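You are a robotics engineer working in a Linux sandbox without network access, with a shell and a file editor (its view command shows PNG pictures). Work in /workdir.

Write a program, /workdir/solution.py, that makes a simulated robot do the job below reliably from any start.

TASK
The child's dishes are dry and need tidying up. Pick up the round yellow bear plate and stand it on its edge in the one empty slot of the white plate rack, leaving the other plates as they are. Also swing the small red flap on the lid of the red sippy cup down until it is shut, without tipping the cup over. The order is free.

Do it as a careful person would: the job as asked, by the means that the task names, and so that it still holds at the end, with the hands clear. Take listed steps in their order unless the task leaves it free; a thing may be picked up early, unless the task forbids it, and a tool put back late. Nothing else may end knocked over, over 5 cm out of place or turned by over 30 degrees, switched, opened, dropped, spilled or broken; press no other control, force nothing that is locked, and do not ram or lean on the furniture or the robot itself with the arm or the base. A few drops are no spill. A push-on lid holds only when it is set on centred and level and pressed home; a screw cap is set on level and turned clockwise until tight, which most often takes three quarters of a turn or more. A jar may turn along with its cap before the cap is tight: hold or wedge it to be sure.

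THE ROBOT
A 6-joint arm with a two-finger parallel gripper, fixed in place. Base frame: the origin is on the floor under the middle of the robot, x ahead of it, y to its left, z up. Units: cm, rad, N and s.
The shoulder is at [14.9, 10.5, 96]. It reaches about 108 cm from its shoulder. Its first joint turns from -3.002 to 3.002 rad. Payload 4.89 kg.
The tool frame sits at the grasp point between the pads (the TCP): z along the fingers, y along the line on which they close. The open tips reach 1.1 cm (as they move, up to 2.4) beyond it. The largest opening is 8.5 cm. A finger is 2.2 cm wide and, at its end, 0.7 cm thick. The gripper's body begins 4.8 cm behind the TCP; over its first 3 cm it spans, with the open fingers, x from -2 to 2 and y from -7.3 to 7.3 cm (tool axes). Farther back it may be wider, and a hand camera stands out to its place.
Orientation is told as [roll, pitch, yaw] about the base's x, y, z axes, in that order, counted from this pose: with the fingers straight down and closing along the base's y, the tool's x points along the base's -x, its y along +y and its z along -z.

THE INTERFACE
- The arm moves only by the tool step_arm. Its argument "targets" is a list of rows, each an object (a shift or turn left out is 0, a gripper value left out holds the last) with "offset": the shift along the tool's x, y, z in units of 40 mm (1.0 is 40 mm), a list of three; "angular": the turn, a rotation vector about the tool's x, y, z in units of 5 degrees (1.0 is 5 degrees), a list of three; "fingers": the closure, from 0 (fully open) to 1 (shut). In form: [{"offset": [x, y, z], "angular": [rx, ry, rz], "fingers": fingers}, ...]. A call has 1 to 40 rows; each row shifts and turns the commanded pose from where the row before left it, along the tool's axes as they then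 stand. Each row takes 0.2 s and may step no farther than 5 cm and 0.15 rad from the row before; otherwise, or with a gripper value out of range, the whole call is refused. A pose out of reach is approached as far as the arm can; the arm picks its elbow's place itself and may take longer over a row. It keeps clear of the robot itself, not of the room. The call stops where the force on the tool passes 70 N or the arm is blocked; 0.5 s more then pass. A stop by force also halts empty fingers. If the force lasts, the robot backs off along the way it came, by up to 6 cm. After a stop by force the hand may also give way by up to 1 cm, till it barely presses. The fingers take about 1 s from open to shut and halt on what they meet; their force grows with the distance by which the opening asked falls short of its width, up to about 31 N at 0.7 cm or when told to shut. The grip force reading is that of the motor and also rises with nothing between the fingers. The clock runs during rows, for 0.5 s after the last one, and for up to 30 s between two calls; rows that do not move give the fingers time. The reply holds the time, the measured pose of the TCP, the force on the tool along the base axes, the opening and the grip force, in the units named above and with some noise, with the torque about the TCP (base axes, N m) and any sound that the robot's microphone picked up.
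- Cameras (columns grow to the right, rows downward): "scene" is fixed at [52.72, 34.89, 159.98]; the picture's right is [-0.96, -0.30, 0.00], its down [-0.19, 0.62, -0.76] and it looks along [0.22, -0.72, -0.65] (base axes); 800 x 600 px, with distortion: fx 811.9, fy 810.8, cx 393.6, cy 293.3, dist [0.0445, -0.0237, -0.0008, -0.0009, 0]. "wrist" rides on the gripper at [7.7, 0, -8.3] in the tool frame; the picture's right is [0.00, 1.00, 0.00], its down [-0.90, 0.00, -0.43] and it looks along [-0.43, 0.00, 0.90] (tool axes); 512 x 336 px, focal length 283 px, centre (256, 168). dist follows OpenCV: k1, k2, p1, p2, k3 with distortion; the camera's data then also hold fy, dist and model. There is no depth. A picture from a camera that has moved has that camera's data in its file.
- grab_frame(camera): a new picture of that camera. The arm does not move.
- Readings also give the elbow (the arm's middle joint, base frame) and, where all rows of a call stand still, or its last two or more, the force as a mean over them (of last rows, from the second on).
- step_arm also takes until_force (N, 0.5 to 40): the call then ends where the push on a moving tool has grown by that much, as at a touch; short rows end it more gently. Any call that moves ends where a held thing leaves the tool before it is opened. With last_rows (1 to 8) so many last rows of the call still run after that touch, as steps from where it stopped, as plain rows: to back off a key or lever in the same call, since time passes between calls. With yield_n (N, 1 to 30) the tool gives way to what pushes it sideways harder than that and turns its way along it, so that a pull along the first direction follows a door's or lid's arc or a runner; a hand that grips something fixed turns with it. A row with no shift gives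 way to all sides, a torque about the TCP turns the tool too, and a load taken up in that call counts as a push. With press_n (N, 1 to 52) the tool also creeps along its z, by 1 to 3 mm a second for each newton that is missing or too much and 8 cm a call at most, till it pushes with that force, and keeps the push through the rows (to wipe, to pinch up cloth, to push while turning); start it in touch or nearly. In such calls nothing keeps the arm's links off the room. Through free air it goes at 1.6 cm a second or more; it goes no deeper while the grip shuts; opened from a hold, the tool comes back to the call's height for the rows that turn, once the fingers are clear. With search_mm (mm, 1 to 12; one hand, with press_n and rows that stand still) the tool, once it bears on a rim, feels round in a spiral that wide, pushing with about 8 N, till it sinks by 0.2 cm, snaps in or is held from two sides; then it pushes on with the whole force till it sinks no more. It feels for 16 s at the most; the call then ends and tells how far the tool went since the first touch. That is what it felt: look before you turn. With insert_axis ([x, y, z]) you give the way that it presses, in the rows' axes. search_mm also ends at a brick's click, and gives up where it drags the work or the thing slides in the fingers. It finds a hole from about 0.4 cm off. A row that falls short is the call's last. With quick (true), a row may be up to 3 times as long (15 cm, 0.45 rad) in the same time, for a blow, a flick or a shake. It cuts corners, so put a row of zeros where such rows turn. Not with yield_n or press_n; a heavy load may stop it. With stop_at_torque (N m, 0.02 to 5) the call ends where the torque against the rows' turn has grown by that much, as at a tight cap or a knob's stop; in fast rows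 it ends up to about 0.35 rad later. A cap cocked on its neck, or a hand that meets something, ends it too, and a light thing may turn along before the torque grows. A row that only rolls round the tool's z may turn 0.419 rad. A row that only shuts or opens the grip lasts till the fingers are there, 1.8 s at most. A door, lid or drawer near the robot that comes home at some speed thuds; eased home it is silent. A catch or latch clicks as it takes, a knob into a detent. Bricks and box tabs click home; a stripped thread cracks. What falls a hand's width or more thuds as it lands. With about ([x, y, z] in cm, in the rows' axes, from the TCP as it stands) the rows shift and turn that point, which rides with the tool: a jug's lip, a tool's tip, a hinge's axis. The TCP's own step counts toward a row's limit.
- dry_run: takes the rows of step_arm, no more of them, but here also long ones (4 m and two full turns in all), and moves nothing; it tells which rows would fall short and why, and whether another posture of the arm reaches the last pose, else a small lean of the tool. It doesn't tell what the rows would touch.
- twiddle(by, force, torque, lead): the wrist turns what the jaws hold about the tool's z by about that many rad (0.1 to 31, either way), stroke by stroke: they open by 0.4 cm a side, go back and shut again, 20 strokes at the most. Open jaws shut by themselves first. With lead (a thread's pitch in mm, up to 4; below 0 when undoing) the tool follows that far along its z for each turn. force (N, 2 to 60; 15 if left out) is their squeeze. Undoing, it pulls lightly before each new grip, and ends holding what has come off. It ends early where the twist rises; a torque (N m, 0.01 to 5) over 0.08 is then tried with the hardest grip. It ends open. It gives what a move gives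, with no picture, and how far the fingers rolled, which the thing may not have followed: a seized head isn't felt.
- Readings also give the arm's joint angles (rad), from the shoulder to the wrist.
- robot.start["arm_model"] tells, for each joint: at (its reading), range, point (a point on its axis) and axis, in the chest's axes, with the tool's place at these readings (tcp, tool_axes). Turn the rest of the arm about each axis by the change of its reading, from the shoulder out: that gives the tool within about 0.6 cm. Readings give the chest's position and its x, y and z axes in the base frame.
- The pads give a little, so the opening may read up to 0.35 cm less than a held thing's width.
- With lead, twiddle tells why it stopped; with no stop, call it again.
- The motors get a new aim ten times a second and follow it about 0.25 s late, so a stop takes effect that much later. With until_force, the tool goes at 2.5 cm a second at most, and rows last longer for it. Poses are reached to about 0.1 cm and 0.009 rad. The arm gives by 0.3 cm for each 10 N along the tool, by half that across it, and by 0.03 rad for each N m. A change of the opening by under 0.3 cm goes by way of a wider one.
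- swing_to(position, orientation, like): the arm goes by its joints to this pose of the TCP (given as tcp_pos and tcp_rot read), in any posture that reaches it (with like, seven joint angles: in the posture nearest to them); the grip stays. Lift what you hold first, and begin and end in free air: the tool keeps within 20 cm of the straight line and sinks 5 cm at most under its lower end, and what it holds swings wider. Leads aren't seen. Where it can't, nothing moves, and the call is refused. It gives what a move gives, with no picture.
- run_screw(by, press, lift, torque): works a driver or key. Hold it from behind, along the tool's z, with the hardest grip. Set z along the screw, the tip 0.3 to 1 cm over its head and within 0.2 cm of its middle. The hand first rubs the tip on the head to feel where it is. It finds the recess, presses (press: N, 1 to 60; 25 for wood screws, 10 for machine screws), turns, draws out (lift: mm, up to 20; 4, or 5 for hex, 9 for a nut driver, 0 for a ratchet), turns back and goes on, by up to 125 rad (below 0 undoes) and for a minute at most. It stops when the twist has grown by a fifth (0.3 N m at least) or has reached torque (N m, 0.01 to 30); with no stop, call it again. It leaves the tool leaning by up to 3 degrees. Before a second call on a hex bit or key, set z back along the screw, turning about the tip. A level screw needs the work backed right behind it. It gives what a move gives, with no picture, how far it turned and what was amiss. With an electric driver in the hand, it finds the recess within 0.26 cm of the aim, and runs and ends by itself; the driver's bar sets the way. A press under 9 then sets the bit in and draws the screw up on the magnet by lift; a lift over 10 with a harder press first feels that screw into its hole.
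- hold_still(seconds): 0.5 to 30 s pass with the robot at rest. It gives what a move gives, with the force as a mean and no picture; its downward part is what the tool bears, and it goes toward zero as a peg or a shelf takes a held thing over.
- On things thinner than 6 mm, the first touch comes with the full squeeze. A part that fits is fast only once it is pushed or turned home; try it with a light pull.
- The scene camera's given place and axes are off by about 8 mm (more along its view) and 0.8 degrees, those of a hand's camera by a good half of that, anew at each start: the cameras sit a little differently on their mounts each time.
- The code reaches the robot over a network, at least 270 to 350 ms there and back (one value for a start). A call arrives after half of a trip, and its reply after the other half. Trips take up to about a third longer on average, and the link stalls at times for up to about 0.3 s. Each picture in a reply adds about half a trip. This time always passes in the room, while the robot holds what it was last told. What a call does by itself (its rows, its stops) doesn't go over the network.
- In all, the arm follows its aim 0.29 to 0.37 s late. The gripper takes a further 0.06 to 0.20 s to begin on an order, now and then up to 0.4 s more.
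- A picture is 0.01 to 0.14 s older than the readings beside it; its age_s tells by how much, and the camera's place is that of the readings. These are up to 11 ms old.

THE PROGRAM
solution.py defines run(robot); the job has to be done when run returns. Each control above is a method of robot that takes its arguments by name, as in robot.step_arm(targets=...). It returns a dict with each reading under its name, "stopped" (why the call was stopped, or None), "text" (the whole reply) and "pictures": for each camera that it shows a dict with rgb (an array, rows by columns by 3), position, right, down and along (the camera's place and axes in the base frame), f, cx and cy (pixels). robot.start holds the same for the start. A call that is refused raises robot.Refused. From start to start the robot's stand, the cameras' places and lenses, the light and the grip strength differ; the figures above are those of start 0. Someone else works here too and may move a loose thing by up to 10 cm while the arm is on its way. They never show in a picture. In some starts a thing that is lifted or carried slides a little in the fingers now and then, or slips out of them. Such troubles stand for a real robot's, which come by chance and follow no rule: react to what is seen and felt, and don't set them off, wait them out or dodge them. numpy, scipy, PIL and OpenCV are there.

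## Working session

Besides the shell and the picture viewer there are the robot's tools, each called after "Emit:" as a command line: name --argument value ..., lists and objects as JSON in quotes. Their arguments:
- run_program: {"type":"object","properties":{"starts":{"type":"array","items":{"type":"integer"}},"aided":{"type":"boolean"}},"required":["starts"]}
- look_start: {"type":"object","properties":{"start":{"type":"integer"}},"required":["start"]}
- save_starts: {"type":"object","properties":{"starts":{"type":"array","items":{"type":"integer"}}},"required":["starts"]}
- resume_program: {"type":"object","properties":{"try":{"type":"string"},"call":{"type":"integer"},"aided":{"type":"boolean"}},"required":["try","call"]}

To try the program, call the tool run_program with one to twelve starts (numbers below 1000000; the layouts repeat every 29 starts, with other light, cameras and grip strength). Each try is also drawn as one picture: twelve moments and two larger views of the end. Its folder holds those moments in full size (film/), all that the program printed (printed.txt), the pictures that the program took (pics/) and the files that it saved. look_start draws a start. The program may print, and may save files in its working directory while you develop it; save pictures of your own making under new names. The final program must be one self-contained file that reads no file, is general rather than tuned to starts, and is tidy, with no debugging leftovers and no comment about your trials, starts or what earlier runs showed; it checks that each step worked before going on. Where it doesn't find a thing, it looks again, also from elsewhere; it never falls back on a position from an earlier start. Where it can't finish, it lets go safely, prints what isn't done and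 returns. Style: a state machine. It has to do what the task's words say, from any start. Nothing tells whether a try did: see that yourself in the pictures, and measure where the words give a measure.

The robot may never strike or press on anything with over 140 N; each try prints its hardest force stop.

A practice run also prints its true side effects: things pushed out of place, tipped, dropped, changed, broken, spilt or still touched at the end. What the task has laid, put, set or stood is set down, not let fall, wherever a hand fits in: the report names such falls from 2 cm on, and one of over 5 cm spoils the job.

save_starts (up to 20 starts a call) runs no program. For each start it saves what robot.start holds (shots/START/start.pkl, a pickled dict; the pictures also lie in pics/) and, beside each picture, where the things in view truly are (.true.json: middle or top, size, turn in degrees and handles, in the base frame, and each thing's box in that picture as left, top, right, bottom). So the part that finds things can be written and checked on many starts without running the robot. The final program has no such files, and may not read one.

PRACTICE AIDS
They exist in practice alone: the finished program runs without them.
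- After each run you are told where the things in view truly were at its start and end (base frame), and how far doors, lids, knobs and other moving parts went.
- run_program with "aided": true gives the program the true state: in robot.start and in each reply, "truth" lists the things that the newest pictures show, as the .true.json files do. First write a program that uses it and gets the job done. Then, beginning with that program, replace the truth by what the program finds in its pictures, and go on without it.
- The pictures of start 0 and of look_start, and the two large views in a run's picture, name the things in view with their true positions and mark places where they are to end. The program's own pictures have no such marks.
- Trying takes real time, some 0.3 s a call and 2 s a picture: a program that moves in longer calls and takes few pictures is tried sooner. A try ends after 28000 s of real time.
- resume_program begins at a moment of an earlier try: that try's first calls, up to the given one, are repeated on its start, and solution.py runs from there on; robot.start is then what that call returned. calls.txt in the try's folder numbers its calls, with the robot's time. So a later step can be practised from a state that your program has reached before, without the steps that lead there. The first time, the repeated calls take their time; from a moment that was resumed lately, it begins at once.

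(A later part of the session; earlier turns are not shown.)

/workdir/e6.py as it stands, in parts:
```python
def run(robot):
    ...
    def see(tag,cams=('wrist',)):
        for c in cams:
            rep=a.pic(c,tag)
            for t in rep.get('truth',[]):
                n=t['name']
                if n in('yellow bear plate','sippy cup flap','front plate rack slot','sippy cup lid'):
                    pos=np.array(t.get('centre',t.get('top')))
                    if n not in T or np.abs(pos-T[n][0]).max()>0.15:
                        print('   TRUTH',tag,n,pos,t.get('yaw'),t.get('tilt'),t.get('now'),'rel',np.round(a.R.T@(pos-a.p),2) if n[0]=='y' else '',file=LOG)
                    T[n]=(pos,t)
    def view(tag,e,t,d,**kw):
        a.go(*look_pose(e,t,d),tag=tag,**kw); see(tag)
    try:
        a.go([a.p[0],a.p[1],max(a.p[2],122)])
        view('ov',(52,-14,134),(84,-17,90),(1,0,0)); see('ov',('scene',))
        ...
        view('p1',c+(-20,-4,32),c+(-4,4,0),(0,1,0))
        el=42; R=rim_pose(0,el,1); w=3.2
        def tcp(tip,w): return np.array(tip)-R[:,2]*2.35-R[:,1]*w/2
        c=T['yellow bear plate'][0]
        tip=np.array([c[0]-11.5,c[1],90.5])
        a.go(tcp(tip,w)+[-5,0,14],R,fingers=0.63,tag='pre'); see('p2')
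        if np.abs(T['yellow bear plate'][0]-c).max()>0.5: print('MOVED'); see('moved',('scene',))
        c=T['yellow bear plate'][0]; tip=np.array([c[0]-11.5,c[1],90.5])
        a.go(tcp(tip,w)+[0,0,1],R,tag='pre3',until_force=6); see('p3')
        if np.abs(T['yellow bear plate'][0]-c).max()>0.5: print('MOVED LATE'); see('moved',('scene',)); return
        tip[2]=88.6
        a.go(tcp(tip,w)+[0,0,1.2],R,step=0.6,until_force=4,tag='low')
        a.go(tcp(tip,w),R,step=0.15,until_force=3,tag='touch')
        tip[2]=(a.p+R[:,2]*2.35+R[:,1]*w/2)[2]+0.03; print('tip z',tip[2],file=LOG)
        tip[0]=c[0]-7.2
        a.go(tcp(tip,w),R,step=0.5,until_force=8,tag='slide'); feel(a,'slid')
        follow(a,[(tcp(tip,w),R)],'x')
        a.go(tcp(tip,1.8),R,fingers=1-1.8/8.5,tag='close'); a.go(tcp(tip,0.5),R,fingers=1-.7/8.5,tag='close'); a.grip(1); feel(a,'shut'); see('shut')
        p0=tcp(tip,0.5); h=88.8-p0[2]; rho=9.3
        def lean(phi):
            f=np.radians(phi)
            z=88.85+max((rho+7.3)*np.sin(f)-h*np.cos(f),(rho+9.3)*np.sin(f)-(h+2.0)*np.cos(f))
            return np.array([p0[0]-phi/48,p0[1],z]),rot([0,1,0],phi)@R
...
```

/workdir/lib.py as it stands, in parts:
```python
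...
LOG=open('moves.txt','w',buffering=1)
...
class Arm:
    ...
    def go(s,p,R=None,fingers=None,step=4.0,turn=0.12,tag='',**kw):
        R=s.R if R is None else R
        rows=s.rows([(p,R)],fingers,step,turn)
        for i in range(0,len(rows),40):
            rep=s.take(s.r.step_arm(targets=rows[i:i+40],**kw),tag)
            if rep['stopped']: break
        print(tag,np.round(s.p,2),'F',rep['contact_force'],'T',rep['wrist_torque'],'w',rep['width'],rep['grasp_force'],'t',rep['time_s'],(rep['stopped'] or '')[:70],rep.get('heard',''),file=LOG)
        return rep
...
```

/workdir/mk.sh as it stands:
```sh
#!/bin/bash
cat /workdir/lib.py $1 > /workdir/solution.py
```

View /workdir/tmp/c.png

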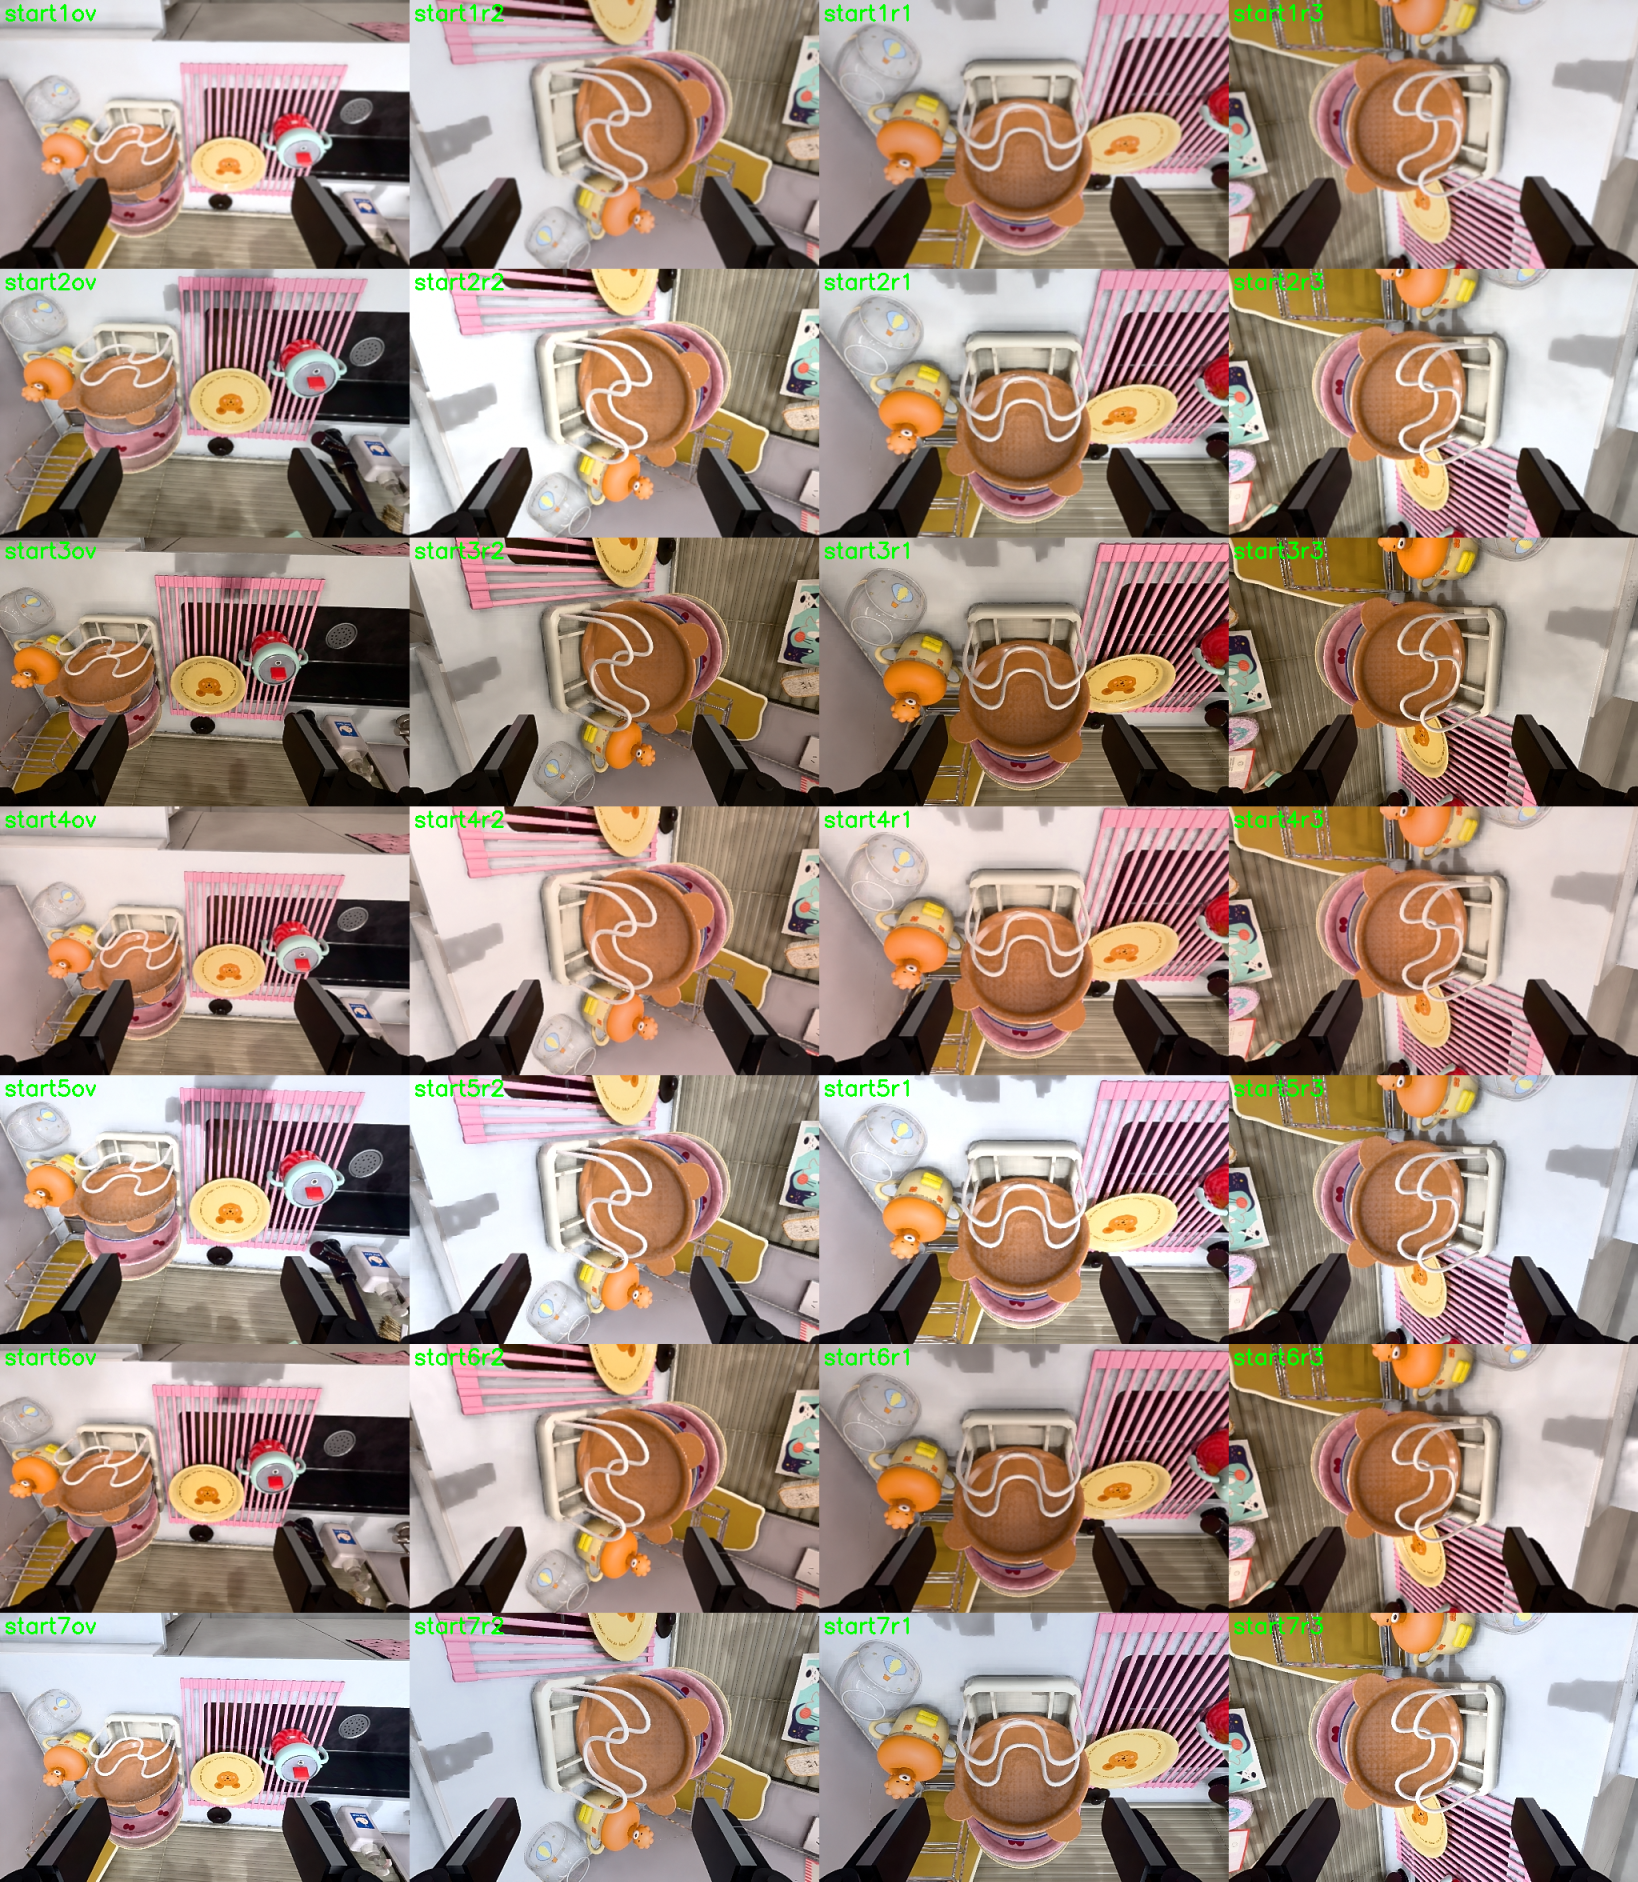

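```bash
cd /workdir && python - <<'E'
s=open('e6.py').read()
s=s.replace("[2]+0.03","[2]+0.12")
s=s.replace("z=88.85+max(","z=88.85+0.45*(phi/48)**2+max(")
s=s.replace("""        a.go(tcp(tip,w)+[0,0,1],R,tag='pre3',until_force=6); see('p3')
        if np.abs(T['yellow bear plate'][0]-c).max()>0.5: print('MOVED LATE'); see('moved',('scene',)); return
""","""        a.go(tcp(tip,w)+[0,0,1],R,tag='pre3',until_force=6); see('p3',('wrist','scene'))
        if np.abs(T['yellow bear plate'][0]-c).max()>0.5: print('MOVED LATE'); see('moved',('scene',)); return
""")
s=s.replace("""                    T[n]=(pos,t)""","""                    T[n]=(pos,t)
                if t['name'] not in ('drying rack rod',):
                    pos=np.array(t.get('centre',t.get('top')))
                    if n in F and n!='yellow bear plate' and 'flap' not in n and np.abs(pos-F[n]).max()>1: print('JUMP',tag,n,F[n],pos,t.get('yaw'))
                    F[n]=pos""").replace("T={}","T={}; F={}")
s=s.replace("print('tip z',tip[2],file=LOG)","print('tip z',tip[2],file=LOG)")
open('e7.py','w').write(s)
E
./mk.sh e7.py
```

```text
(no output)
```

Emit:
run_program --starts '[8,9,10,11,12,13,14,15,16,17]' --aided true

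```text
start 8: the program ran to its end; ended at 129 s after 71 calls; force stops 0; side effects: none; picture: runs/010_start8/film.png
truly, at the start (base frame, cm): yellow bear plate middle [84.0, -11.0, 89.9], turned -90.0 degrees; front plate rack slot top [69.7, -30.9, 89.7], turned -90.0 degrees; sippy cup flap middle [71.6, 2.4, 100.1], turned to 110.0 degrees (shut 0.0, open 120.0); sippy cup lid middle [71.8, 2.4, 95.1], turned -86.0 degrees; red sippy cup middle [71.8, 2.4, 93.2], turned -86.0 degrees
truly, at the end (base frame, cm): yellow bear plate middle [70.2, -30.9, 98.8], turned 90.0 degrees; sippy cup flap middle [70.3, 2.2, 99.3], turned to -0.0 degrees (shut 0.0, open 120.0); sippy cup lid middle [71.8, 2.4, 95.1], turned -86.0 degrees; red sippy cup middle [71.8, 2.4, 93.2], turned -86.0 degrees; drying rack rod middle [77.3, 4.6, 88.4], turned to -0.0 degrees (shut -60.0, open 75.0); drying rack rod middle [77.3, 6.4, 88.4], turned to 0.0 degrees (shut -60.0, open 75.0); drying rack rod middle [77.3, 2.7, 88.4], turned to 0.0 degrees (shut -60.0, open 75.0); drying rack rod middle [77.3, 8.3, 88.4], turned to -0.0 degrees (shut -60.0, open 75.0); drying rack rod middle [77.3, 0.8, 88.4], turned to 0.0 degrees (shut -60.0, open 75.0); drying rack rod middle [77.3, 10.1, 88.4], turned to -0.0 degrees (shut -60.0, open 75.0); drying rack rod middle [77.3, -1.0, 88.4], turned to -0.0 degrees (shut -60.0, open 75.0); drying rack rod middle [77.3, -2.9, 88.4], turned to 0.0 degrees (shut -60.0, open 75.0); drying rack rod middle [77.3, -4.7, 88.4], turned to -0.0 degrees (shut -60.0, open 75.0); tap spout middle [88.5, 19.1, 116.5], turned to 0.0 degrees (shut -35.0, open 75.0); roll-up drying rack middle [77.3, -6.6, 88.4], turned -90.0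 degrees; drying rack rod middle [77.3, -8.4, 88.4], turned to 0.0 degrees (shut -60.0, open 75.0)
truly, parts that move: sippy cup flap turns from 0 (shut) to 120 (open) degrees: 110 at the start, -0 to 110 on the way, -0 at the end; middle clip jaw turns from 0 (shut) to 28 (open) degrees: -0 at the start, -0 to -0 on the way, -0 at the end; right clip jaw turns from 0 (shut) to 28 (open) degrees: -0 at the start, -0 to -0 on the way, -0 at the end; drying rack rod turns from -60 (shut) to 75 (open) degrees: 0 at the start, 0 to 0 on the way, 0 at the end; drying rack rod turns from -60 (shut) to 75 (open) degrees: -0 at the start, -0 to -0 on the way, 0 at the end; drying rack rod turns from -60 (shut) to 75 (open) degrees: 0 at the start, 0 to 0 on the way, -0 at the end; drying rack rod turns from -60 (shut) to 75 (open) degrees: -0 at the start, -0 to -0 on the way, 0 at the end; drying rack rod turns from -60 (shut) to 75 (open) degrees: 0 at the start, 0 to 0 on the way, -0 at the end
JUMP over sponge string [101.  -16.8 129.4] [101.  -37.1 129.3] -73.0
JUMP over white hook clip [101.   -9.4 133.5] [101.  -27.1 133.5] -90.0
JUMP over sponge string [101.  -37.1 129.3] [101.  -16.8 129.4] -86.0
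JUMP over sponge string [101.  -16.8 129.4] [101.  -37.1 129.3] -73.0
JUMP over sponge string [101.  -37.1 129.3] [101.  -16.8 129.4] -86.0

start 9: the program ran to its end; ended at 132 s after 71 calls; force stops 0; side effects: none; picture: runs/010_start9/film.png
truly, at the start (base frame, cm): yellow bear plate middle [89.0, -16.0, 89.9], turned -90.0 degrees; front plate rack slot top [74.7, -35.9, 89.7], turned -90.0 degrees; sippy cup flap middle [76.6, -2.6, 100.1], turned to 110.0 degrees (shut 0.0, open 120.0)
truly, at the end (base frame, cm): yellow bear plate middle [75.3, -35.9, 98.9], turned 90.0 degrees; sippy cup flap middle [75.2, -2.7, 99.3], turned to -0.0 degrees (shut 0.0, open 120.0); sippy cup lid middle [76.8, -2.6, 95.1], turned -86.0 degrees; red sippy cup middle [76.8, -2.6, 93.2], turned -86.0 degrees; drying rack rod middle [82.3, -0.4, 88.4], turned to -0.0 degrees (shut -60.0, open 75.0); drying rack rod middle [82.3, 1.4, 88.4], turned to -0.0 degrees (shut -60.0, open 75.0); drying rack rod middle [82.3, -2.3, 88.4], turned to 0.0 degrees (shut -60.0, open 75.0); drying rack rod middle [82.3, 3.3, 88.4], turned to -0.0 degrees (shut -60.0, open 75.0); drying rack rod middle [82.3, -4.1, 88.4], turned to 0.0 degrees (shut -60.0, open 75.0); drying rack rod middle [82.3, 5.1, 88.4], turned to -0.0 degrees (shut -60.0, open 75.0); drying rack rod middle [82.3, -6.0, 88.4], turned to -0.0 degrees (shut -60.0, open 75.0); drying rack rod middle [82.3, -7.9, 88.4], turned to 0.0 degrees (shut -60.0, open 75.0); drying rack rod middle [82.3, -9.7, 88.4], turned to -0.0 degrees (shut -60.0, open 75.0); roll-up drying rack middle [82.3, -11.6, 88.4], turned -90.0 degrees; drying rack rod middle [82.3, -13.4, 88.4], turned to 0.0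 degrees (shut -60.0, open 75.0); drying rack rod middle [82.3, -15.3, 88.4], turned to 0.0 degrees (shut -60.0, open 75.0)
truly, parts that move: sippy cup flap turns from 0 (shut) to 120 (open) degrees: 110 at the start, -0 to 110 on the way, -0 at the end; drying rack rod turns from -60 (shut) to 75 (open) degrees: 0 at the start, 0 to 0 on the way, 0 at the end; drying rack rod turns from -60 (shut) to 75 (open) degrees: -0 at the start, -0 to -0 on the way, 0 at the end; drying rack rod turns from -60 (shut) to 75 (open) degrees: -0 at the start, -0 to -0 on the way, 0 at the end; drying rack rod turns from -60 (shut) to 75 (open) degrees: 0 at the start, 0 to 0 on the way, -0 at the end; drying rack rod turns from -60 (shut) to 75 (open) degrees: 0 at the start, 0 to 0 on the way, -0 at the end; drying rack rod turns from -60 (shut) to 75 (open) degrees: -0 at the start, -0 to -0 on the way, 0 at the end; drying rack rod turns from -60 (shut) to 75 (open) degrees: 0 at the start, 0 to 0 on the way, 0 at the end

start 10: the program ran to its end; ended at 136 s after 71 calls; force stops 0; side effects: none; picture: runs/010_start10/film.png
truly, at the start (base frame, cm): yellow bear plate middle [94.0, -11.0, 89.9], turned -90.0 degrees; front plate rack slot top [79.7, -30.9, 89.7], turned -90.0 degrees; sippy cup flap middle [81.6, 2.4, 100.1], turned to 110.0 degrees (shut 0.0, open 120.0)
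truly, at the end (base frame, cm): yellow bear plate middle [80.3, -30.9, 98.8], turned 90.0 degrees; sippy cup flap middle [80.2, 2.2, 99.3], turned to -0.0 degrees (shut 0.0, open 120.0); sippy cup lid middle [81.8, 2.4, 95.1], turned -86.0 degrees; red sippy cup middle [81.8, 2.4, 93.2], turned -86.0 degrees; drying rack rod middle [87.3, 4.6, 88.4], turned to -0.0 degrees (shut -60.0, open 75.0); drying rack rod middle [87.3, 6.4, 88.4], turned to 0.0 degrees (shut -60.0, open 75.0); drying rack rod middle [87.3, 2.7, 88.4], turned to 0.0 degrees (shut -60.0, open 75.0); drying rack rod middle [87.3, 8.3, 88.4], turned to -0.0 degrees (shut -60.0, open 75.0); drying rack rod middle [87.3, 0.8, 88.4], turned to 0.0 degrees (shut -60.0, open 75.0); drying rack rod middle [87.3, 10.1, 88.4], turned to 0.0 degrees (shut -60.0, open 75.0); drying rack rod middle [87.3, -1.0, 88.4], turned to -0.0 degrees (shut -60.0, open 75.0); drying rack rod middle [87.3, -2.9, 88.4], turned to 0.0 degrees (shut -60.0, open 75.0); drying rack rod middle [87.3, -4.7, 88.4], turned to -0.0 degrees (shut -60.0, open 75.0); tap spout middle [98.5, 19.1, 116.5], turned to 0.0 degrees (shut -35.0, open 75.0); roll-up drying rack middle [87.3, -6.6, 88.4], turned -90.0 degrees; drying rack rod middle [87.3, -8.4, 88.4], turned to 0.0 degrees (shut -60.0, open 75.0)
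truly, parts that move: sippy cup flap turns from 0 (shut) to 120 (open) degrees: 110 at the start, -0 to 110 on the way, -0 at the end; drying rack rod turns from -60 (shut) to 75 (open) degrees: -0 at the start, -0 to -0 on the way, 0 at the end; drying rack rod turns from -60 (shut) to 75 (open) degrees: 0 at the start, 0 to 0 on the way, -0 at the end; drying rack rod turns from -60 (shut) to 75 (open) degrees: -0 at the start, -0 to -0 on the way, 0 at the end; drying rack rod turns from -60 (shut) to 75 (open) degrees: 0 at the start, 0 to 0 on the way, -0 at the end; drying rack rod turns from -60 (shut) to 75 (open) degrees: 0 at the start, 0 to 0 on the way, 0 at the end; drying rack rod turns from -60 (shut) to 75 (open) degrees: 0 at the start, 0 to 0 on the way, 0 at the end; drying rack rod turns from -60 (shut) to 75 (open) degrees: -0 at the start, -0 to -0 on the way, -0 at the end
JUMP over sponge string [111.  -37.1 129.3] [111.  -16.8 129.4] -86.0
JUMP over sponge string [111.  -16.8 129.4] [111.  -37.1 129.3] -73.0
JUMP over sponge string [111.  -37.1 129.3] [111.  -16.8 129.4] -86.0

start 11: the program ran to its end; ended at 128 s after 71 calls; force stops 0; side effects: none; picture: runs/010_start11/film.png
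truly, at the start (base frame, cm): 
truly, at the end (base frame, cm): yellow bear plate middle [70.3, -30.9, 98.8], turned 90.0 degrees; sippy cup flap middle [70.2, 2.2, 99.3], turned to -0.0 degrees (shut 0.0, open 120.0); sippy cup lid middle [71.8, 2.4, 95.1], turned -86.0 degrees; red sippy cup middle [71.8, 2.4, 93.2], turned -86.0 degrees; drying rack rod middle [77.3, 4.6, 88.4], turned to -0.0 degrees (shut -60.0, open 75.0); drying rack rod middle [77.3, 6.4, 88.4], turned to 0.0 degrees (shut -60.0, open 75.0); drying rack rod middle [77.3, 2.7, 88.4], turned to 0.0 degrees (shut -60.0, open 75.0); drying rack rod middle [77.3, 8.3, 88.4], turned to -0.0 degrees (shut -60.0, open 75.0); drying rack rod middle [77.3, 0.8, 88.4], turned to 0.0 degrees (shut -60.0, open 75.0); drying rack rod middle [77.3, 10.1, 88.4], turned to 0.0 degrees (shut -60.0, open 75.0); drying rack rod middle [77.3, -1.0, 88.4], turned to -0.0 degrees (shut -60.0, open 75.0); drying rack rod middle [77.3, -2.9, 88.4], turned to 0.0 degrees (shut -60.0, open 75.0); drying rack rod middle [77.3, -4.7, 88.4], turned to -0.0 degrees (shut -60.0, open 75.0); tap spout middle [88.5, 19.1, 116.5], turned to 0.0 degrees (shut -35.0, open 75.0); roll-up drying rack middle [77.3, -6.6, 88.4], turned -90.0 degrees; tap lever middle [89.3, 12.9, 97.3], turned to 0.0 degrees (shut 0.0, open 28.0)
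truly, parts that move: sippy cup flap turns from 0 (shut) to 120 (open) degrees: 110 at the start, -0 to 110 on the way, -0 at the end; right clip jaw turns from 0 (shut) to 28 (open) degrees: -0 at the start, -0 to -0 on the way, -0 at the end; drying rack rod turns from -60 (shut) to 75 (open) degrees: 0 at the start, 0 to 0 on the way, 0 at the end; drying rack rod turns from -60 (shut) to 75 (open) degrees: -0 at the start, -0 to -0 on the way, -0 at the end; drying rack rod turns from -60 (shut) to 75 (open) degrees: -0 at the start, -0 to -0 on the way, -0 at the end; drying rack rod turns from -60 (shut) to 75 (open) degrees: -0 at the start, -0 to -0 on the way, -0 at the end; drying rack rod turns from -60 (shut) to 75 (open) degrees: 0 at the start, 0 to 0 on the way, 0 at the end; drying rack rod turns from -60 (shut) to 75 (open) degrees: 0 at the start, 0 to 0 on the way, -0 at the end
JUMP over sponge string [101.  -16.8 129.4] [101.  -37.1 129.3] -73.0
JUMP over sponge string [101.  -37.1 129.3] [101.  -16.8 129.4] -86.0

start 12: the program ran to its end; ended at 130 s after 71 calls; force stops 0; side effects: none; picture: runs/010_start12/film.png
truly, at the start (base frame, cm): yellow bear plate middle [89.0, -16.0, 89.9], turned -90.0 degrees; front plate rack slot top [74.7, -35.9, 89.7], turned -90.0 degrees; sippy cup flap middle [76.6, -2.6, 100.1], turned to 110.0 degrees (shut 0.0, open 120.0); heater temperature dial middle [79.8, 48.5, 143.0], turned to 0.0 degrees (shut -45.0, open 45.0)
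truly, at the end (base frame, cm): yellow bear plate middle [74.8, -35.9, 98.7], turned 90.0 degrees; sippy cup flap middle [75.2, -2.8, 99.3], turned to -0.0 degrees (shut 0.0, open 120.0); sippy cup lid middle [76.8, -2.6, 95.1], turned -86.0 degrees; red sippy cup middle [76.8, -2.6, 93.2], turned -86.0 degrees; drying rack rod middle [82.3, -0.4, 88.4], turned to -0.0 degrees (shut -60.0, open 75.0); drying rack rod middle [82.3, 1.4, 88.4], turned to 0.0 degrees (shut -60.0, open 75.0); drying rack rod middle [82.3, -2.3, 88.4], turned to 0.0 degrees (shut -60.0, open 75.0); drying rack rod middle [82.3, 3.3, 88.4], turned to -0.0 degrees (shut -60.0, open 75.0); drying rack rod middle [82.3, -4.2, 88.4], turned to -0.0 degrees (shut -60.0, open 75.0); drying rack rod middle [82.3, 5.1, 88.4], turned to -0.0 degrees (shut -60.0, open 75.0); drying rack rod middle [82.3, -6.0, 88.4], turned to -0.0 degrees (shut -60.0, open 75.0); drying rack rod middle [82.3, -7.9, 88.4], turned to 0.0 degrees (shut -60.0, open 75.0); drying rack rod middle [82.3, -9.7, 88.4], turned to -0.0 degrees (shut -60.0, open 75.0); tap spout middle [93.5, 14.1, 116.5], turned to 0.0 degrees (shut -35.0, open 75.0); tap lever middle [94.3, 7.9, 97.3], turned to 0.0 degrees (shut 0.0, open 28.0); roll-up drying rack middle [82.3, -11.6, 88.4], turned -90.0 degrees
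truly, parts that move: sippy cup flap turns from 0 (shut) to 120 (open) degrees: 110 at the start, -0 to 110 on the way, -0 at the end; heater temperature dial turns from -45 (shut) to 45 (open) degrees: 0 at the start, 0 to 0 on the way, 0 at the end; drying rack rod turns from -60 (shut) to 75 (open) degrees: 0 at the start, 0 to 0 on the way, 0 at the end; drying rack rod turns from -60 (shut) to 75 (open) degrees: -0 at the start, -0 to -0 on the way, 0 at the end; drying rack rod turns from -60 (shut) to 75 (open) degrees: -0 at the start, -0 to -0 on the way, -0 at the end; drying rack rod turns from -60 (shut) to 75 (open) degrees: 0 at the start, 0 to 0 on the way, 0 at the end; drying rack rod turns from -60 (shut) to 75 (open) degrees: 0 at the start, 0 to 0 on the way, -0 at the end; tap spout turns from -35 (shut) to 75 (open) degrees: 0 at the start, 0 to 0 on the way, 0 at the end

start 13: the program ran to its end; ended at 142 s after 71 calls; force stops 0; side effects: none; picture: runs/010_start13/film.png
truly, at the start (base frame, cm): yellow bear plate middle [94.0, -11.0, 89.9], turned -90.0 degrees; sippy cup flap middle [81.6, 2.4, 100.1], turned to 110.0 degrees (shut 0.0, open 120.0); plastic cup middle [33.0, -59.0, 83.0], turned 180.0 degrees; syrup pump middle [32.0, -70.1, 96.7], slid to -0.0 (shut 0.0, open 1.4)
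truly, at the end (base frame, cm): yellow bear plate middle [80.2, -30.9, 98.8], turned 90.0 degrees; sippy cup flap middle [80.2, 2.2, 99.3], turned to -0.0 degrees (shut 0.0, open 120.0); sippy cup lid middle [81.8, 2.4, 95.1], turned -86.0 degrees; red sippy cup middle [81.8, 2.4, 93.2], turned -86.0 degrees; drying rack rod middle [87.3, 4.6, 88.4], turned to -0.0 degrees (shut -60.0, open 75.0); drying rack rod middle [87.3, 6.4, 88.4], turned to 0.0 degrees (shut -60.0, open 75.0); drying rack rod middle [87.3, 2.7, 88.4], turned to 0.0 degrees (shut -60.0, open 75.0); drying rack rod middle [87.3, 8.3, 88.4], turned to 0.0 degrees (shut -60.0, open 75.0); drying rack rod middle [87.3, 0.8, 88.4], turned to -0.0 degrees (shut -60.0, open 75.0); drying rack rod middle [87.3, 10.1, 88.4], turned to -0.0 degrees (shut -60.0, open 75.0); drying rack rod middle [87.3, -1.0, 88.4], turned to -0.0 degrees (shut -60.0, open 75.0); drying rack rod middle [87.3, -2.9, 88.4], turned to 0.0 degrees (shut -60.0, open 75.0); drying rack rod middle [87.3, -4.7, 88.4], turned to -0.0 degrees (shut -60.0, open 75.0); tap spout middle [98.5, 19.1, 116.5], turned to 0.0 degrees (shut -35.0, open 75.0); tap lever middle [99.3, 12.9, 97.3], turned to 0.0 degrees (shut 0.0, open 28.0); roll-up drying rack middle [87.3, -6.6, 88.4], turned -90.0 degrees
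truly, parts that move: sippy cup flap turns from 0 (shut) to 120 (open) degrees: 110 at the start, -0 to 110 on the way, -0 at the end; syrup pump slides from 0 (shut) to 14 (open) mm: -0 at the start, -0 to -0 on the way, -0 at the end; drying rack rod turns from -60 (shut) to 75 (open) degrees: -0 at the start, -0 to -0 on the way, 0 at the end; drying rack rod turns from -60 (shut) to 75 (open) degrees: 0 at the start, 0 to 0 on the way, 0 at the end; drying rack rod turns from -60 (shut) to 75 (open) degrees: -0 at the start, -0 to -0 on the way, 0 at the end; drying rack rod turns from -60 (shut) to 75 (open) degrees: 0 at the start, 0 to 0 on the way, -0 at the end; drying rack rod turns from -60 (shut) to 75 (open) degrees: 0 at the start, 0 to 0 on the way, 0 at the end; drying rack rod turns from -60 (shut) to 75 (open) degrees: 0 at the start, 0 to 0 on the way, 0 at the end

start 14: the program ran to its end; ended at 131 s after 71 calls; force stops 0; side effects: none; picture: runs/010_start14/film.png
truly, at the start (base frame, cm): yellow bear plate middle [84.0, -11.0, 89.9], turned -90.0 degrees; front plate rack slot top [69.7, -30.9, 89.7], turned -90.0 degrees; sippy cup flap middle [71.6, 2.4, 100.1], turned to 110.0 degrees (shut 0.0, open 120.0); sippy cup lid middle [71.8, 2.4, 95.1], turned -86.0 degrees; red sippy cup middle [71.8, 2.4, 93.2], turned -86.0 degrees; tap spout middle [88.5, 19.1, 116.5], turned to 0.0 degrees (shut -35.0, open 75.0)
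truly, at the end (base frame, cm): yellow bear plate middle [70.2, -30.9, 98.8], turned 90.0 degrees; front plate rack slot top [69.7, -30.9, 89.7], turned -90.0 degrees; sippy cup flap middle [70.2, 2.2, 99.3], turned to -0.0 degrees (shut 0.0, open 120.0); sippy cup lid middle [71.8, 2.4, 95.1], turned -86.0 degrees; red sippy cup middle [71.8, 2.4, 93.2], turned -86.0 degrees; drying rack rod middle [77.3, 4.6, 88.4], turned to -0.0 degrees (shut -60.0, open 75.0); drying rack rod middle [77.3, 6.4, 88.4], turned to 0.0 degrees (shut -60.0, open 75.0); drying rack rod middle [77.3, 2.7, 88.4], turned to 0.0 degrees (shut -60.0, open 75.0); drying rack rod middle [77.3, 8.3, 88.4], turned to -0.0 degrees (shut -60.0, open 75.0); drying rack rod middle [77.3, 0.8, 88.4], turned to -0.0 degrees (shut -60.0, open 75.0); drying rack rod middle [77.3, 10.1, 88.4], turned to -0.0 degrees (shut -60.0, open 75.0); drying rack rod middle [77.3, -1.0, 88.4], turned to -0.0 degrees (shut -60.0, open 75.0); drying rack rod middle [77.3, -2.9, 88.4], turned to 0.0 degrees (shut -60.0, open 75.0); drying rack rod middle [77.3, -4.7, 88.4], turned to -0.0 degrees (shut -60.0, open 75.0); tap spout middle [88.5, 19.1, 116.5], turned to 0.0 degrees (shut -35.0, open 75.0); tap lever middle [89.3, 12.9, 97.3], turned to 0.0 degrees (shut 0.0, open 28.0)
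truly, parts that move: sippy cup flap turns from 0 (shut) to 120 (open) degrees: 110 at the start, -0 to 110 on the way, -0 at the end; tap spout turns from -35 (shut) to 75 (open) degrees: 0 at the start, 0 to 0 on the way, 0 at the end; right clip jaw turns from 0 (shut) to 28 (open) degrees: -0 at the start, -0 to -0 on the way, -0 at the end; drying rack rod turns from -60 (shut) to 75 (open) degrees: 0 at the start, 0 to 0 on the way, 0 at the end; drying rack rod turns from -60 (shut) to 75 (open) degrees: -0 at the start, -0 to -0 on the way, 0 at the end; drying rack rod turns from -60 (shut) to 75 (open) degrees: -0 at the start, -0 to -0 on the way, -0 at the end; drying rack rod turns from -60 (shut) to 75 (open) degrees: -0 at the start, -0 to -0 on the way, 0 at the end; drying rack rod turns from -60 (shut) to 75 (open) degrees: 0 at the start, 0 to 0 on the way, 0 at the end
JUMP over sponge string [101.  -16.8 129.4] [101.  -37.1 129.3] -73.0
JUMP over sponge string [101.  -37.1 129.3] [101.  -16.8 129.4] -86.0
JUMP over sponge string [101.  -16.8 129.4] [101.  -37.1 129.3] -73.0
JUMP over sponge string [101.  -37.1 129.3] [101.  -16.8 129.4] -86.0

start 15: the program ran to its end; ended at 131 s after 71 calls; force stops 0; side effects: none; picture: runs/010_start15/film.png
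truly, at the start (base frame, cm): yellow bear plate middle [89.0, -16.0, 89.9], turned -90.0 degrees; front plate rack slot top [74.7, -35.9, 89.7], turned -90.0 degrees; sippy cup flap middle [76.6, -2.6, 100.1], turned to 110.0 degrees (shut 0.0, open 120.0); sippy cup lid middle [76.8, -2.6, 95.1], turned -86.0 degrees; red sippy cup middle [76.8, -2.6, 93.2], turned -86.0 degrees
truly, at the end (base frame, cm): yellow bear plate middle [75.2, -35.9, 98.8], turned 90.0 degrees; sippy cup flap middle [75.2, -2.7, 99.3], turned to -0.0 degrees (shut 0.0, open 120.0); sippy cup lid middle [76.8, -2.6, 95.1], turned -86.0 degrees; red sippy cup middle [76.8, -2.6, 93.2], turned -86.0 degrees; drying rack rod middle [82.3, -0.4, 88.4], turned to 0.0 degrees (shut -60.0, open 75.0); drying rack rod middle [82.3, 1.4, 88.4], turned to -0.0 degrees (shut -60.0, open 75.0); drying rack rod middle [82.3, -2.3, 88.4], turned to 0.0 degrees (shut -60.0, open 75.0); drying rack rod middle [82.3, 3.3, 88.4], turned to 0.0 degrees (shut -60.0, open 75.0); drying rack rod middle [82.3, -4.1, 88.4], turned to -0.0 degrees (shut -60.0, open 75.0); drying rack rod middle [82.3, 5.1, 88.4], turned to -0.0 degrees (shut -60.0, open 75.0); drying rack rod middle [82.3, -6.0, 88.4], turned to 0.0 degrees (shut -60.0, open 75.0); drying rack rod middle [82.3, -7.9, 88.4], turned to -0.0 degrees (shut -60.0, open 75.0); drying rack rod middle [82.3, -9.7, 88.4], turned to -0.0 degrees (shut -60.0, open 75.0); roll-up drying rack middle [82.3, -11.6, 88.4], turned -90.0 degrees; drying rack rod middle [82.3, -13.4, 88.4], turned to 0.0 degrees (shut -60.0, open 75.0); drying rack rod middle [82.3, -15.3, 88.4], turned to 0.0 degrees (shut -60.0, open 75.0)
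truly, parts that move: sippy cup flap turns from 0 (shut) to 120 (open) degrees: 110 at the start, -0 to 110 on the way, -0 at the end; drying rack rod turns from -60 (shut) to 75 (open) degrees: 0 at the start, 0 to 0 on the way, 0 at the end; drying rack rod turns from -60 (shut) to 75 (open) degrees: -0 at the start, -0 to -0 on the way, 0 at the end; drying rack rod turns from -60 (shut) to 75 (open) degrees: -0 at the start, -0 to -0 on the way, -0 at the end; drying rack rod turns from -60 (shut) to 75 (open) degrees: 0 at the start, 0 to 0 on the way, 0 at the end; drying rack rod turns from -60 (shut) to 75 (open) degrees: 0 at the start, 0 to 0 on the way, -0 at the end; drying rack rod turns from -60 (shut) to 75 (open) degrees: -0 at the start, -0 to -0 on the way, -0 at the end; drying rack rod turns from -60 (shut) to 75 (open) degrees: 0 at the start, 0 to 0 on the way, -0 at the end

start 16: the program ran to its end; ended at 134 s after 71 calls; force stops 0; side effects: none; picture: runs/010_start16/film.png
truly, at the start (base frame, cm): yellow bear plate middle [94.0, -11.0, 89.9], turned -90.0 degrees; front plate rack slot top [79.7, -30.9, 89.7], turned -90.0 degrees; sippy cup flap middle [81.6, 2.4, 100.1], turned to 110.0 degrees (shut 0.0, open 120.0)
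truly, at the end (base frame, cm): yellow bear plate middle [80.3, -30.9, 98.8], turned 90.0 degrees; sippy cup flap middle [80.2, 2.3, 99.3], turned to -0.0 degrees (shut 0.0, open 120.0); sippy cup lid middle [81.8, 2.4, 95.1], turned -86.0 degrees; red sippy cup middle [81.8, 2.4, 93.2], turned -86.0 degrees; drying rack rod middle [87.3, 6.4, 88.4], turned to 0.0 degrees (shut -60.0, open 75.0); drying rack rod middle [87.3, 4.6, 88.4], turned to -0.0 degrees (shut -60.0, open 75.0); drying rack rod middle [87.3, 8.3, 88.4], turned to -0.0 degrees (shut -60.0, open 75.0); drying rack rod middle [87.3, 2.7, 88.4], turned to 0.0 degrees (shut -60.0, open 75.0); drying rack rod middle [87.3, 10.1, 88.4], turned to 0.0 degrees (shut -60.0, open 75.0); drying rack rod middle [87.3, 0.9, 88.4], turned to 0.0 degrees (shut -60.0, open 75.0); drying rack rod middle [87.3, -1.0, 88.4], turned to -0.0 degrees (shut -60.0, open 75.0); drying rack rod middle [87.3, -2.9, 88.4], turned to 0.0 degrees (shut -60.0, open 75.0); drying rack rod middle [87.3, -4.7, 88.4], turned to -0.0 degrees (shut -60.0, open 75.0); tap spout middle [98.5, 19.2, 116.5], turned to 0.0 degrees (shut -35.0, open 75.0); tap lever middle [99.3, 12.9, 97.3], turned to 0.0 degrees (shut 0.0, open 28.0); roll-up drying rack middle [87.3, -6.6, 88.4], turned -90.0 degrees
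truly, parts that move: sippy cup flap turns from 0 (shut) to 120 (open) degrees: 110 at the start, -0 to 110 on the way, -0 at the end; drying rack rod turns from -60 (shut) to 75 (open) degrees: -0 at the start, -0 to -0 on the way, -0 at the end; drying rack rod turns from -60 (shut) to 75 (open) degrees: 0 at the start, 0 to 0 on the way, -0 at the end; drying rack rod turns from -60 (shut) to 75 (open) degrees: -0 at the start, -0 to -0 on the way, 0 at the end; drying rack rod turns from -60 (shut) to 75 (open) degrees: 0 at the start, 0 to 0 on the way, -0 at the end; drying rack rod turns from -60 (shut) to 75 (open) degrees: 0 at the start, 0 to 0 on the way, -0 at the end; drying rack rod turns from -60 (shut) to 75 (open) degrees: 0 at the start, 0 to 0 on the way, 0 at the end; drying rack rod turns from -60 (shut) to 75 (open) degrees: -0 at the start, -0 to -0 on the way, 0 at the end

start 17: the program ran to its end; ended at 129 s after 71 calls; force stops 0; side effects: none; picture: runs/010_start17/film.png
truly, at the start (base frame, cm): yellow bear plate middle [84.0, -11.0, 89.9], turned -90.0 degrees; front plate rack slot top [69.7, -30.9, 89.7], turned -90.0 degrees; sippy cup flap middle [71.6, 2.4, 100.1], turned to 110.0 degrees (shut 0.0, open 120.0); brown eared plate middle [74.3, -31.1, 99.0], turned -90.0 degrees; sippy cup lid middle [71.8, 2.4, 95.1], turned -86.0 degrees; blue rimmed plate middle [78.5, -30.9, 98.2], turned -90.0 degrees; red sippy cup middle [71.8, 2.4, 93.2], turned -86.0 degrees; drying rack rod middle [77.3, -15.9, 88.4], turned to -0.0 degrees (shut -60.0, open 75.0); drying rack rod middle [77.3, -14.0, 88.4], turned to 0.0 degrees (shut -60.0, open 75.0); drying rack rod middle [77.3, -17.7, 88.4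], turned to 0.0 degrees (shut -60.0, open 75.0); drying rack rod middle [77.3, -12.2, 88.4], turned to -0.0 degrees (shut -60.0, open 75.0); drying rack rod middle [77.3, -19.6, 88.4], turned to 0.0 degrees (shut -60.0, open 75.0); drying rack rod middle [77.3, -10.3, 88.4], turned to 0.0 degrees (shut -60.0, open 75.0); drying rack rod middle [77.3, -21.4, 88.4], turned to -0.0 degrees (shut -60.0, open 75.0); pink scalloped plate middle [82.9, -30.9, 99.0], turned -91.0 degrees; drying rack rod middle [77.3, -8.4, 88.4], turned to -0.0 degrees (shut -60.0, open 75.0)
truly, at the end (base frame, cm): yellow bear plate middle [70.2, -30.9, 98.8], turned 90.0 degrees; front plate rack slot top [69.7, -30.9, 89.7], turned -90.0 degrees; sippy cup flap middle [70.2, 2.2, 99.3], turned to -0.0 degrees (shut 0.0, open 120.0); sippy cup lid middle [71.8, 2.4, 95.1], turned -86.0 degrees; red sippy cup middle [71.8, 2.4, 93.2], turned -86.0 degrees; drying rack rod middle [77.3, 4.6, 88.4], turned to 0.0 degrees (shut -60.0, open 75.0); drying rack rod middle [77.3, 6.4, 88.4], turned to 0.0 degrees (shut -60.0, open 75.0); drying rack rod middle [77.3, 2.7, 88.4], turned to 0.0 degrees (shut -60.0, open 75.0); drying rack rod middle [77.3, 8.3, 88.4], turned to -0.0 degrees (shut -60.0, open 75.0); drying rack rod middle [77.3, 0.8, 88.4], turned to 0.0 degrees (shut -60.0, open 75.0); drying rack rod middle [77.3, 10.1, 88.4], turned to 0.0 degrees (shut -60.0, open 75.0); drying rack rod middle [77.3, -1.0, 88.4], turned to -0.0 degrees (shut -60.0, open 75.0); drying rack rod middle [77.3, -2.9, 88.4], turned to 0.0 degrees (shut -60.0, open 75.0); drying rack rod middle [77.3, -4.7, 88.4], turned to -0.0 degrees (shut -60.0, open 75.0); roll-up drying rack middle [77.3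, -6.6, 88.4], turned -90.0 degrees; tap lever middle [89.3, 12.9, 97.3], turned to 0.0 degrees (shut 0.0, open 28.0)
truly, parts that move: sippy cup flap turns from 0 (shut) to 120 (open) degrees: 110 at the start, -0 to 110 on the way, -0 at the end; drying rack rod turns from -60 (shut) to 75 (open) degrees: -0 at the start, -0 to -0 on the way, -0 at the end; drying rack rod turns from -60 (shut) to 75 (open) degrees: 0 at the start, 0 to 0 on the way, 0 at the end; drying rack rod turns from -60 (shut) to 75 (open) degrees: 0 at the start, 0 to 0 on the way, -0 at the end; drying rack rod turns from -60 (shut) to 75 (open) degrees: -0 at the start, -0 to -0 on the way, -0 at the end; drying rack rod turns from -60 (shut) to 75 (open) degrees: 0 at the start, 0 to 0 on the way, 0 at the end; drying rack rod turns from -60 (shut) to 75 (open) degrees: 0 at the start, 0 to 0 on the way, 0 at the end; drying rack rod turns from -60 (shut) to 75 (open) degrees: -0 at the start, -0 to -0 on the way, -0 at the end
```

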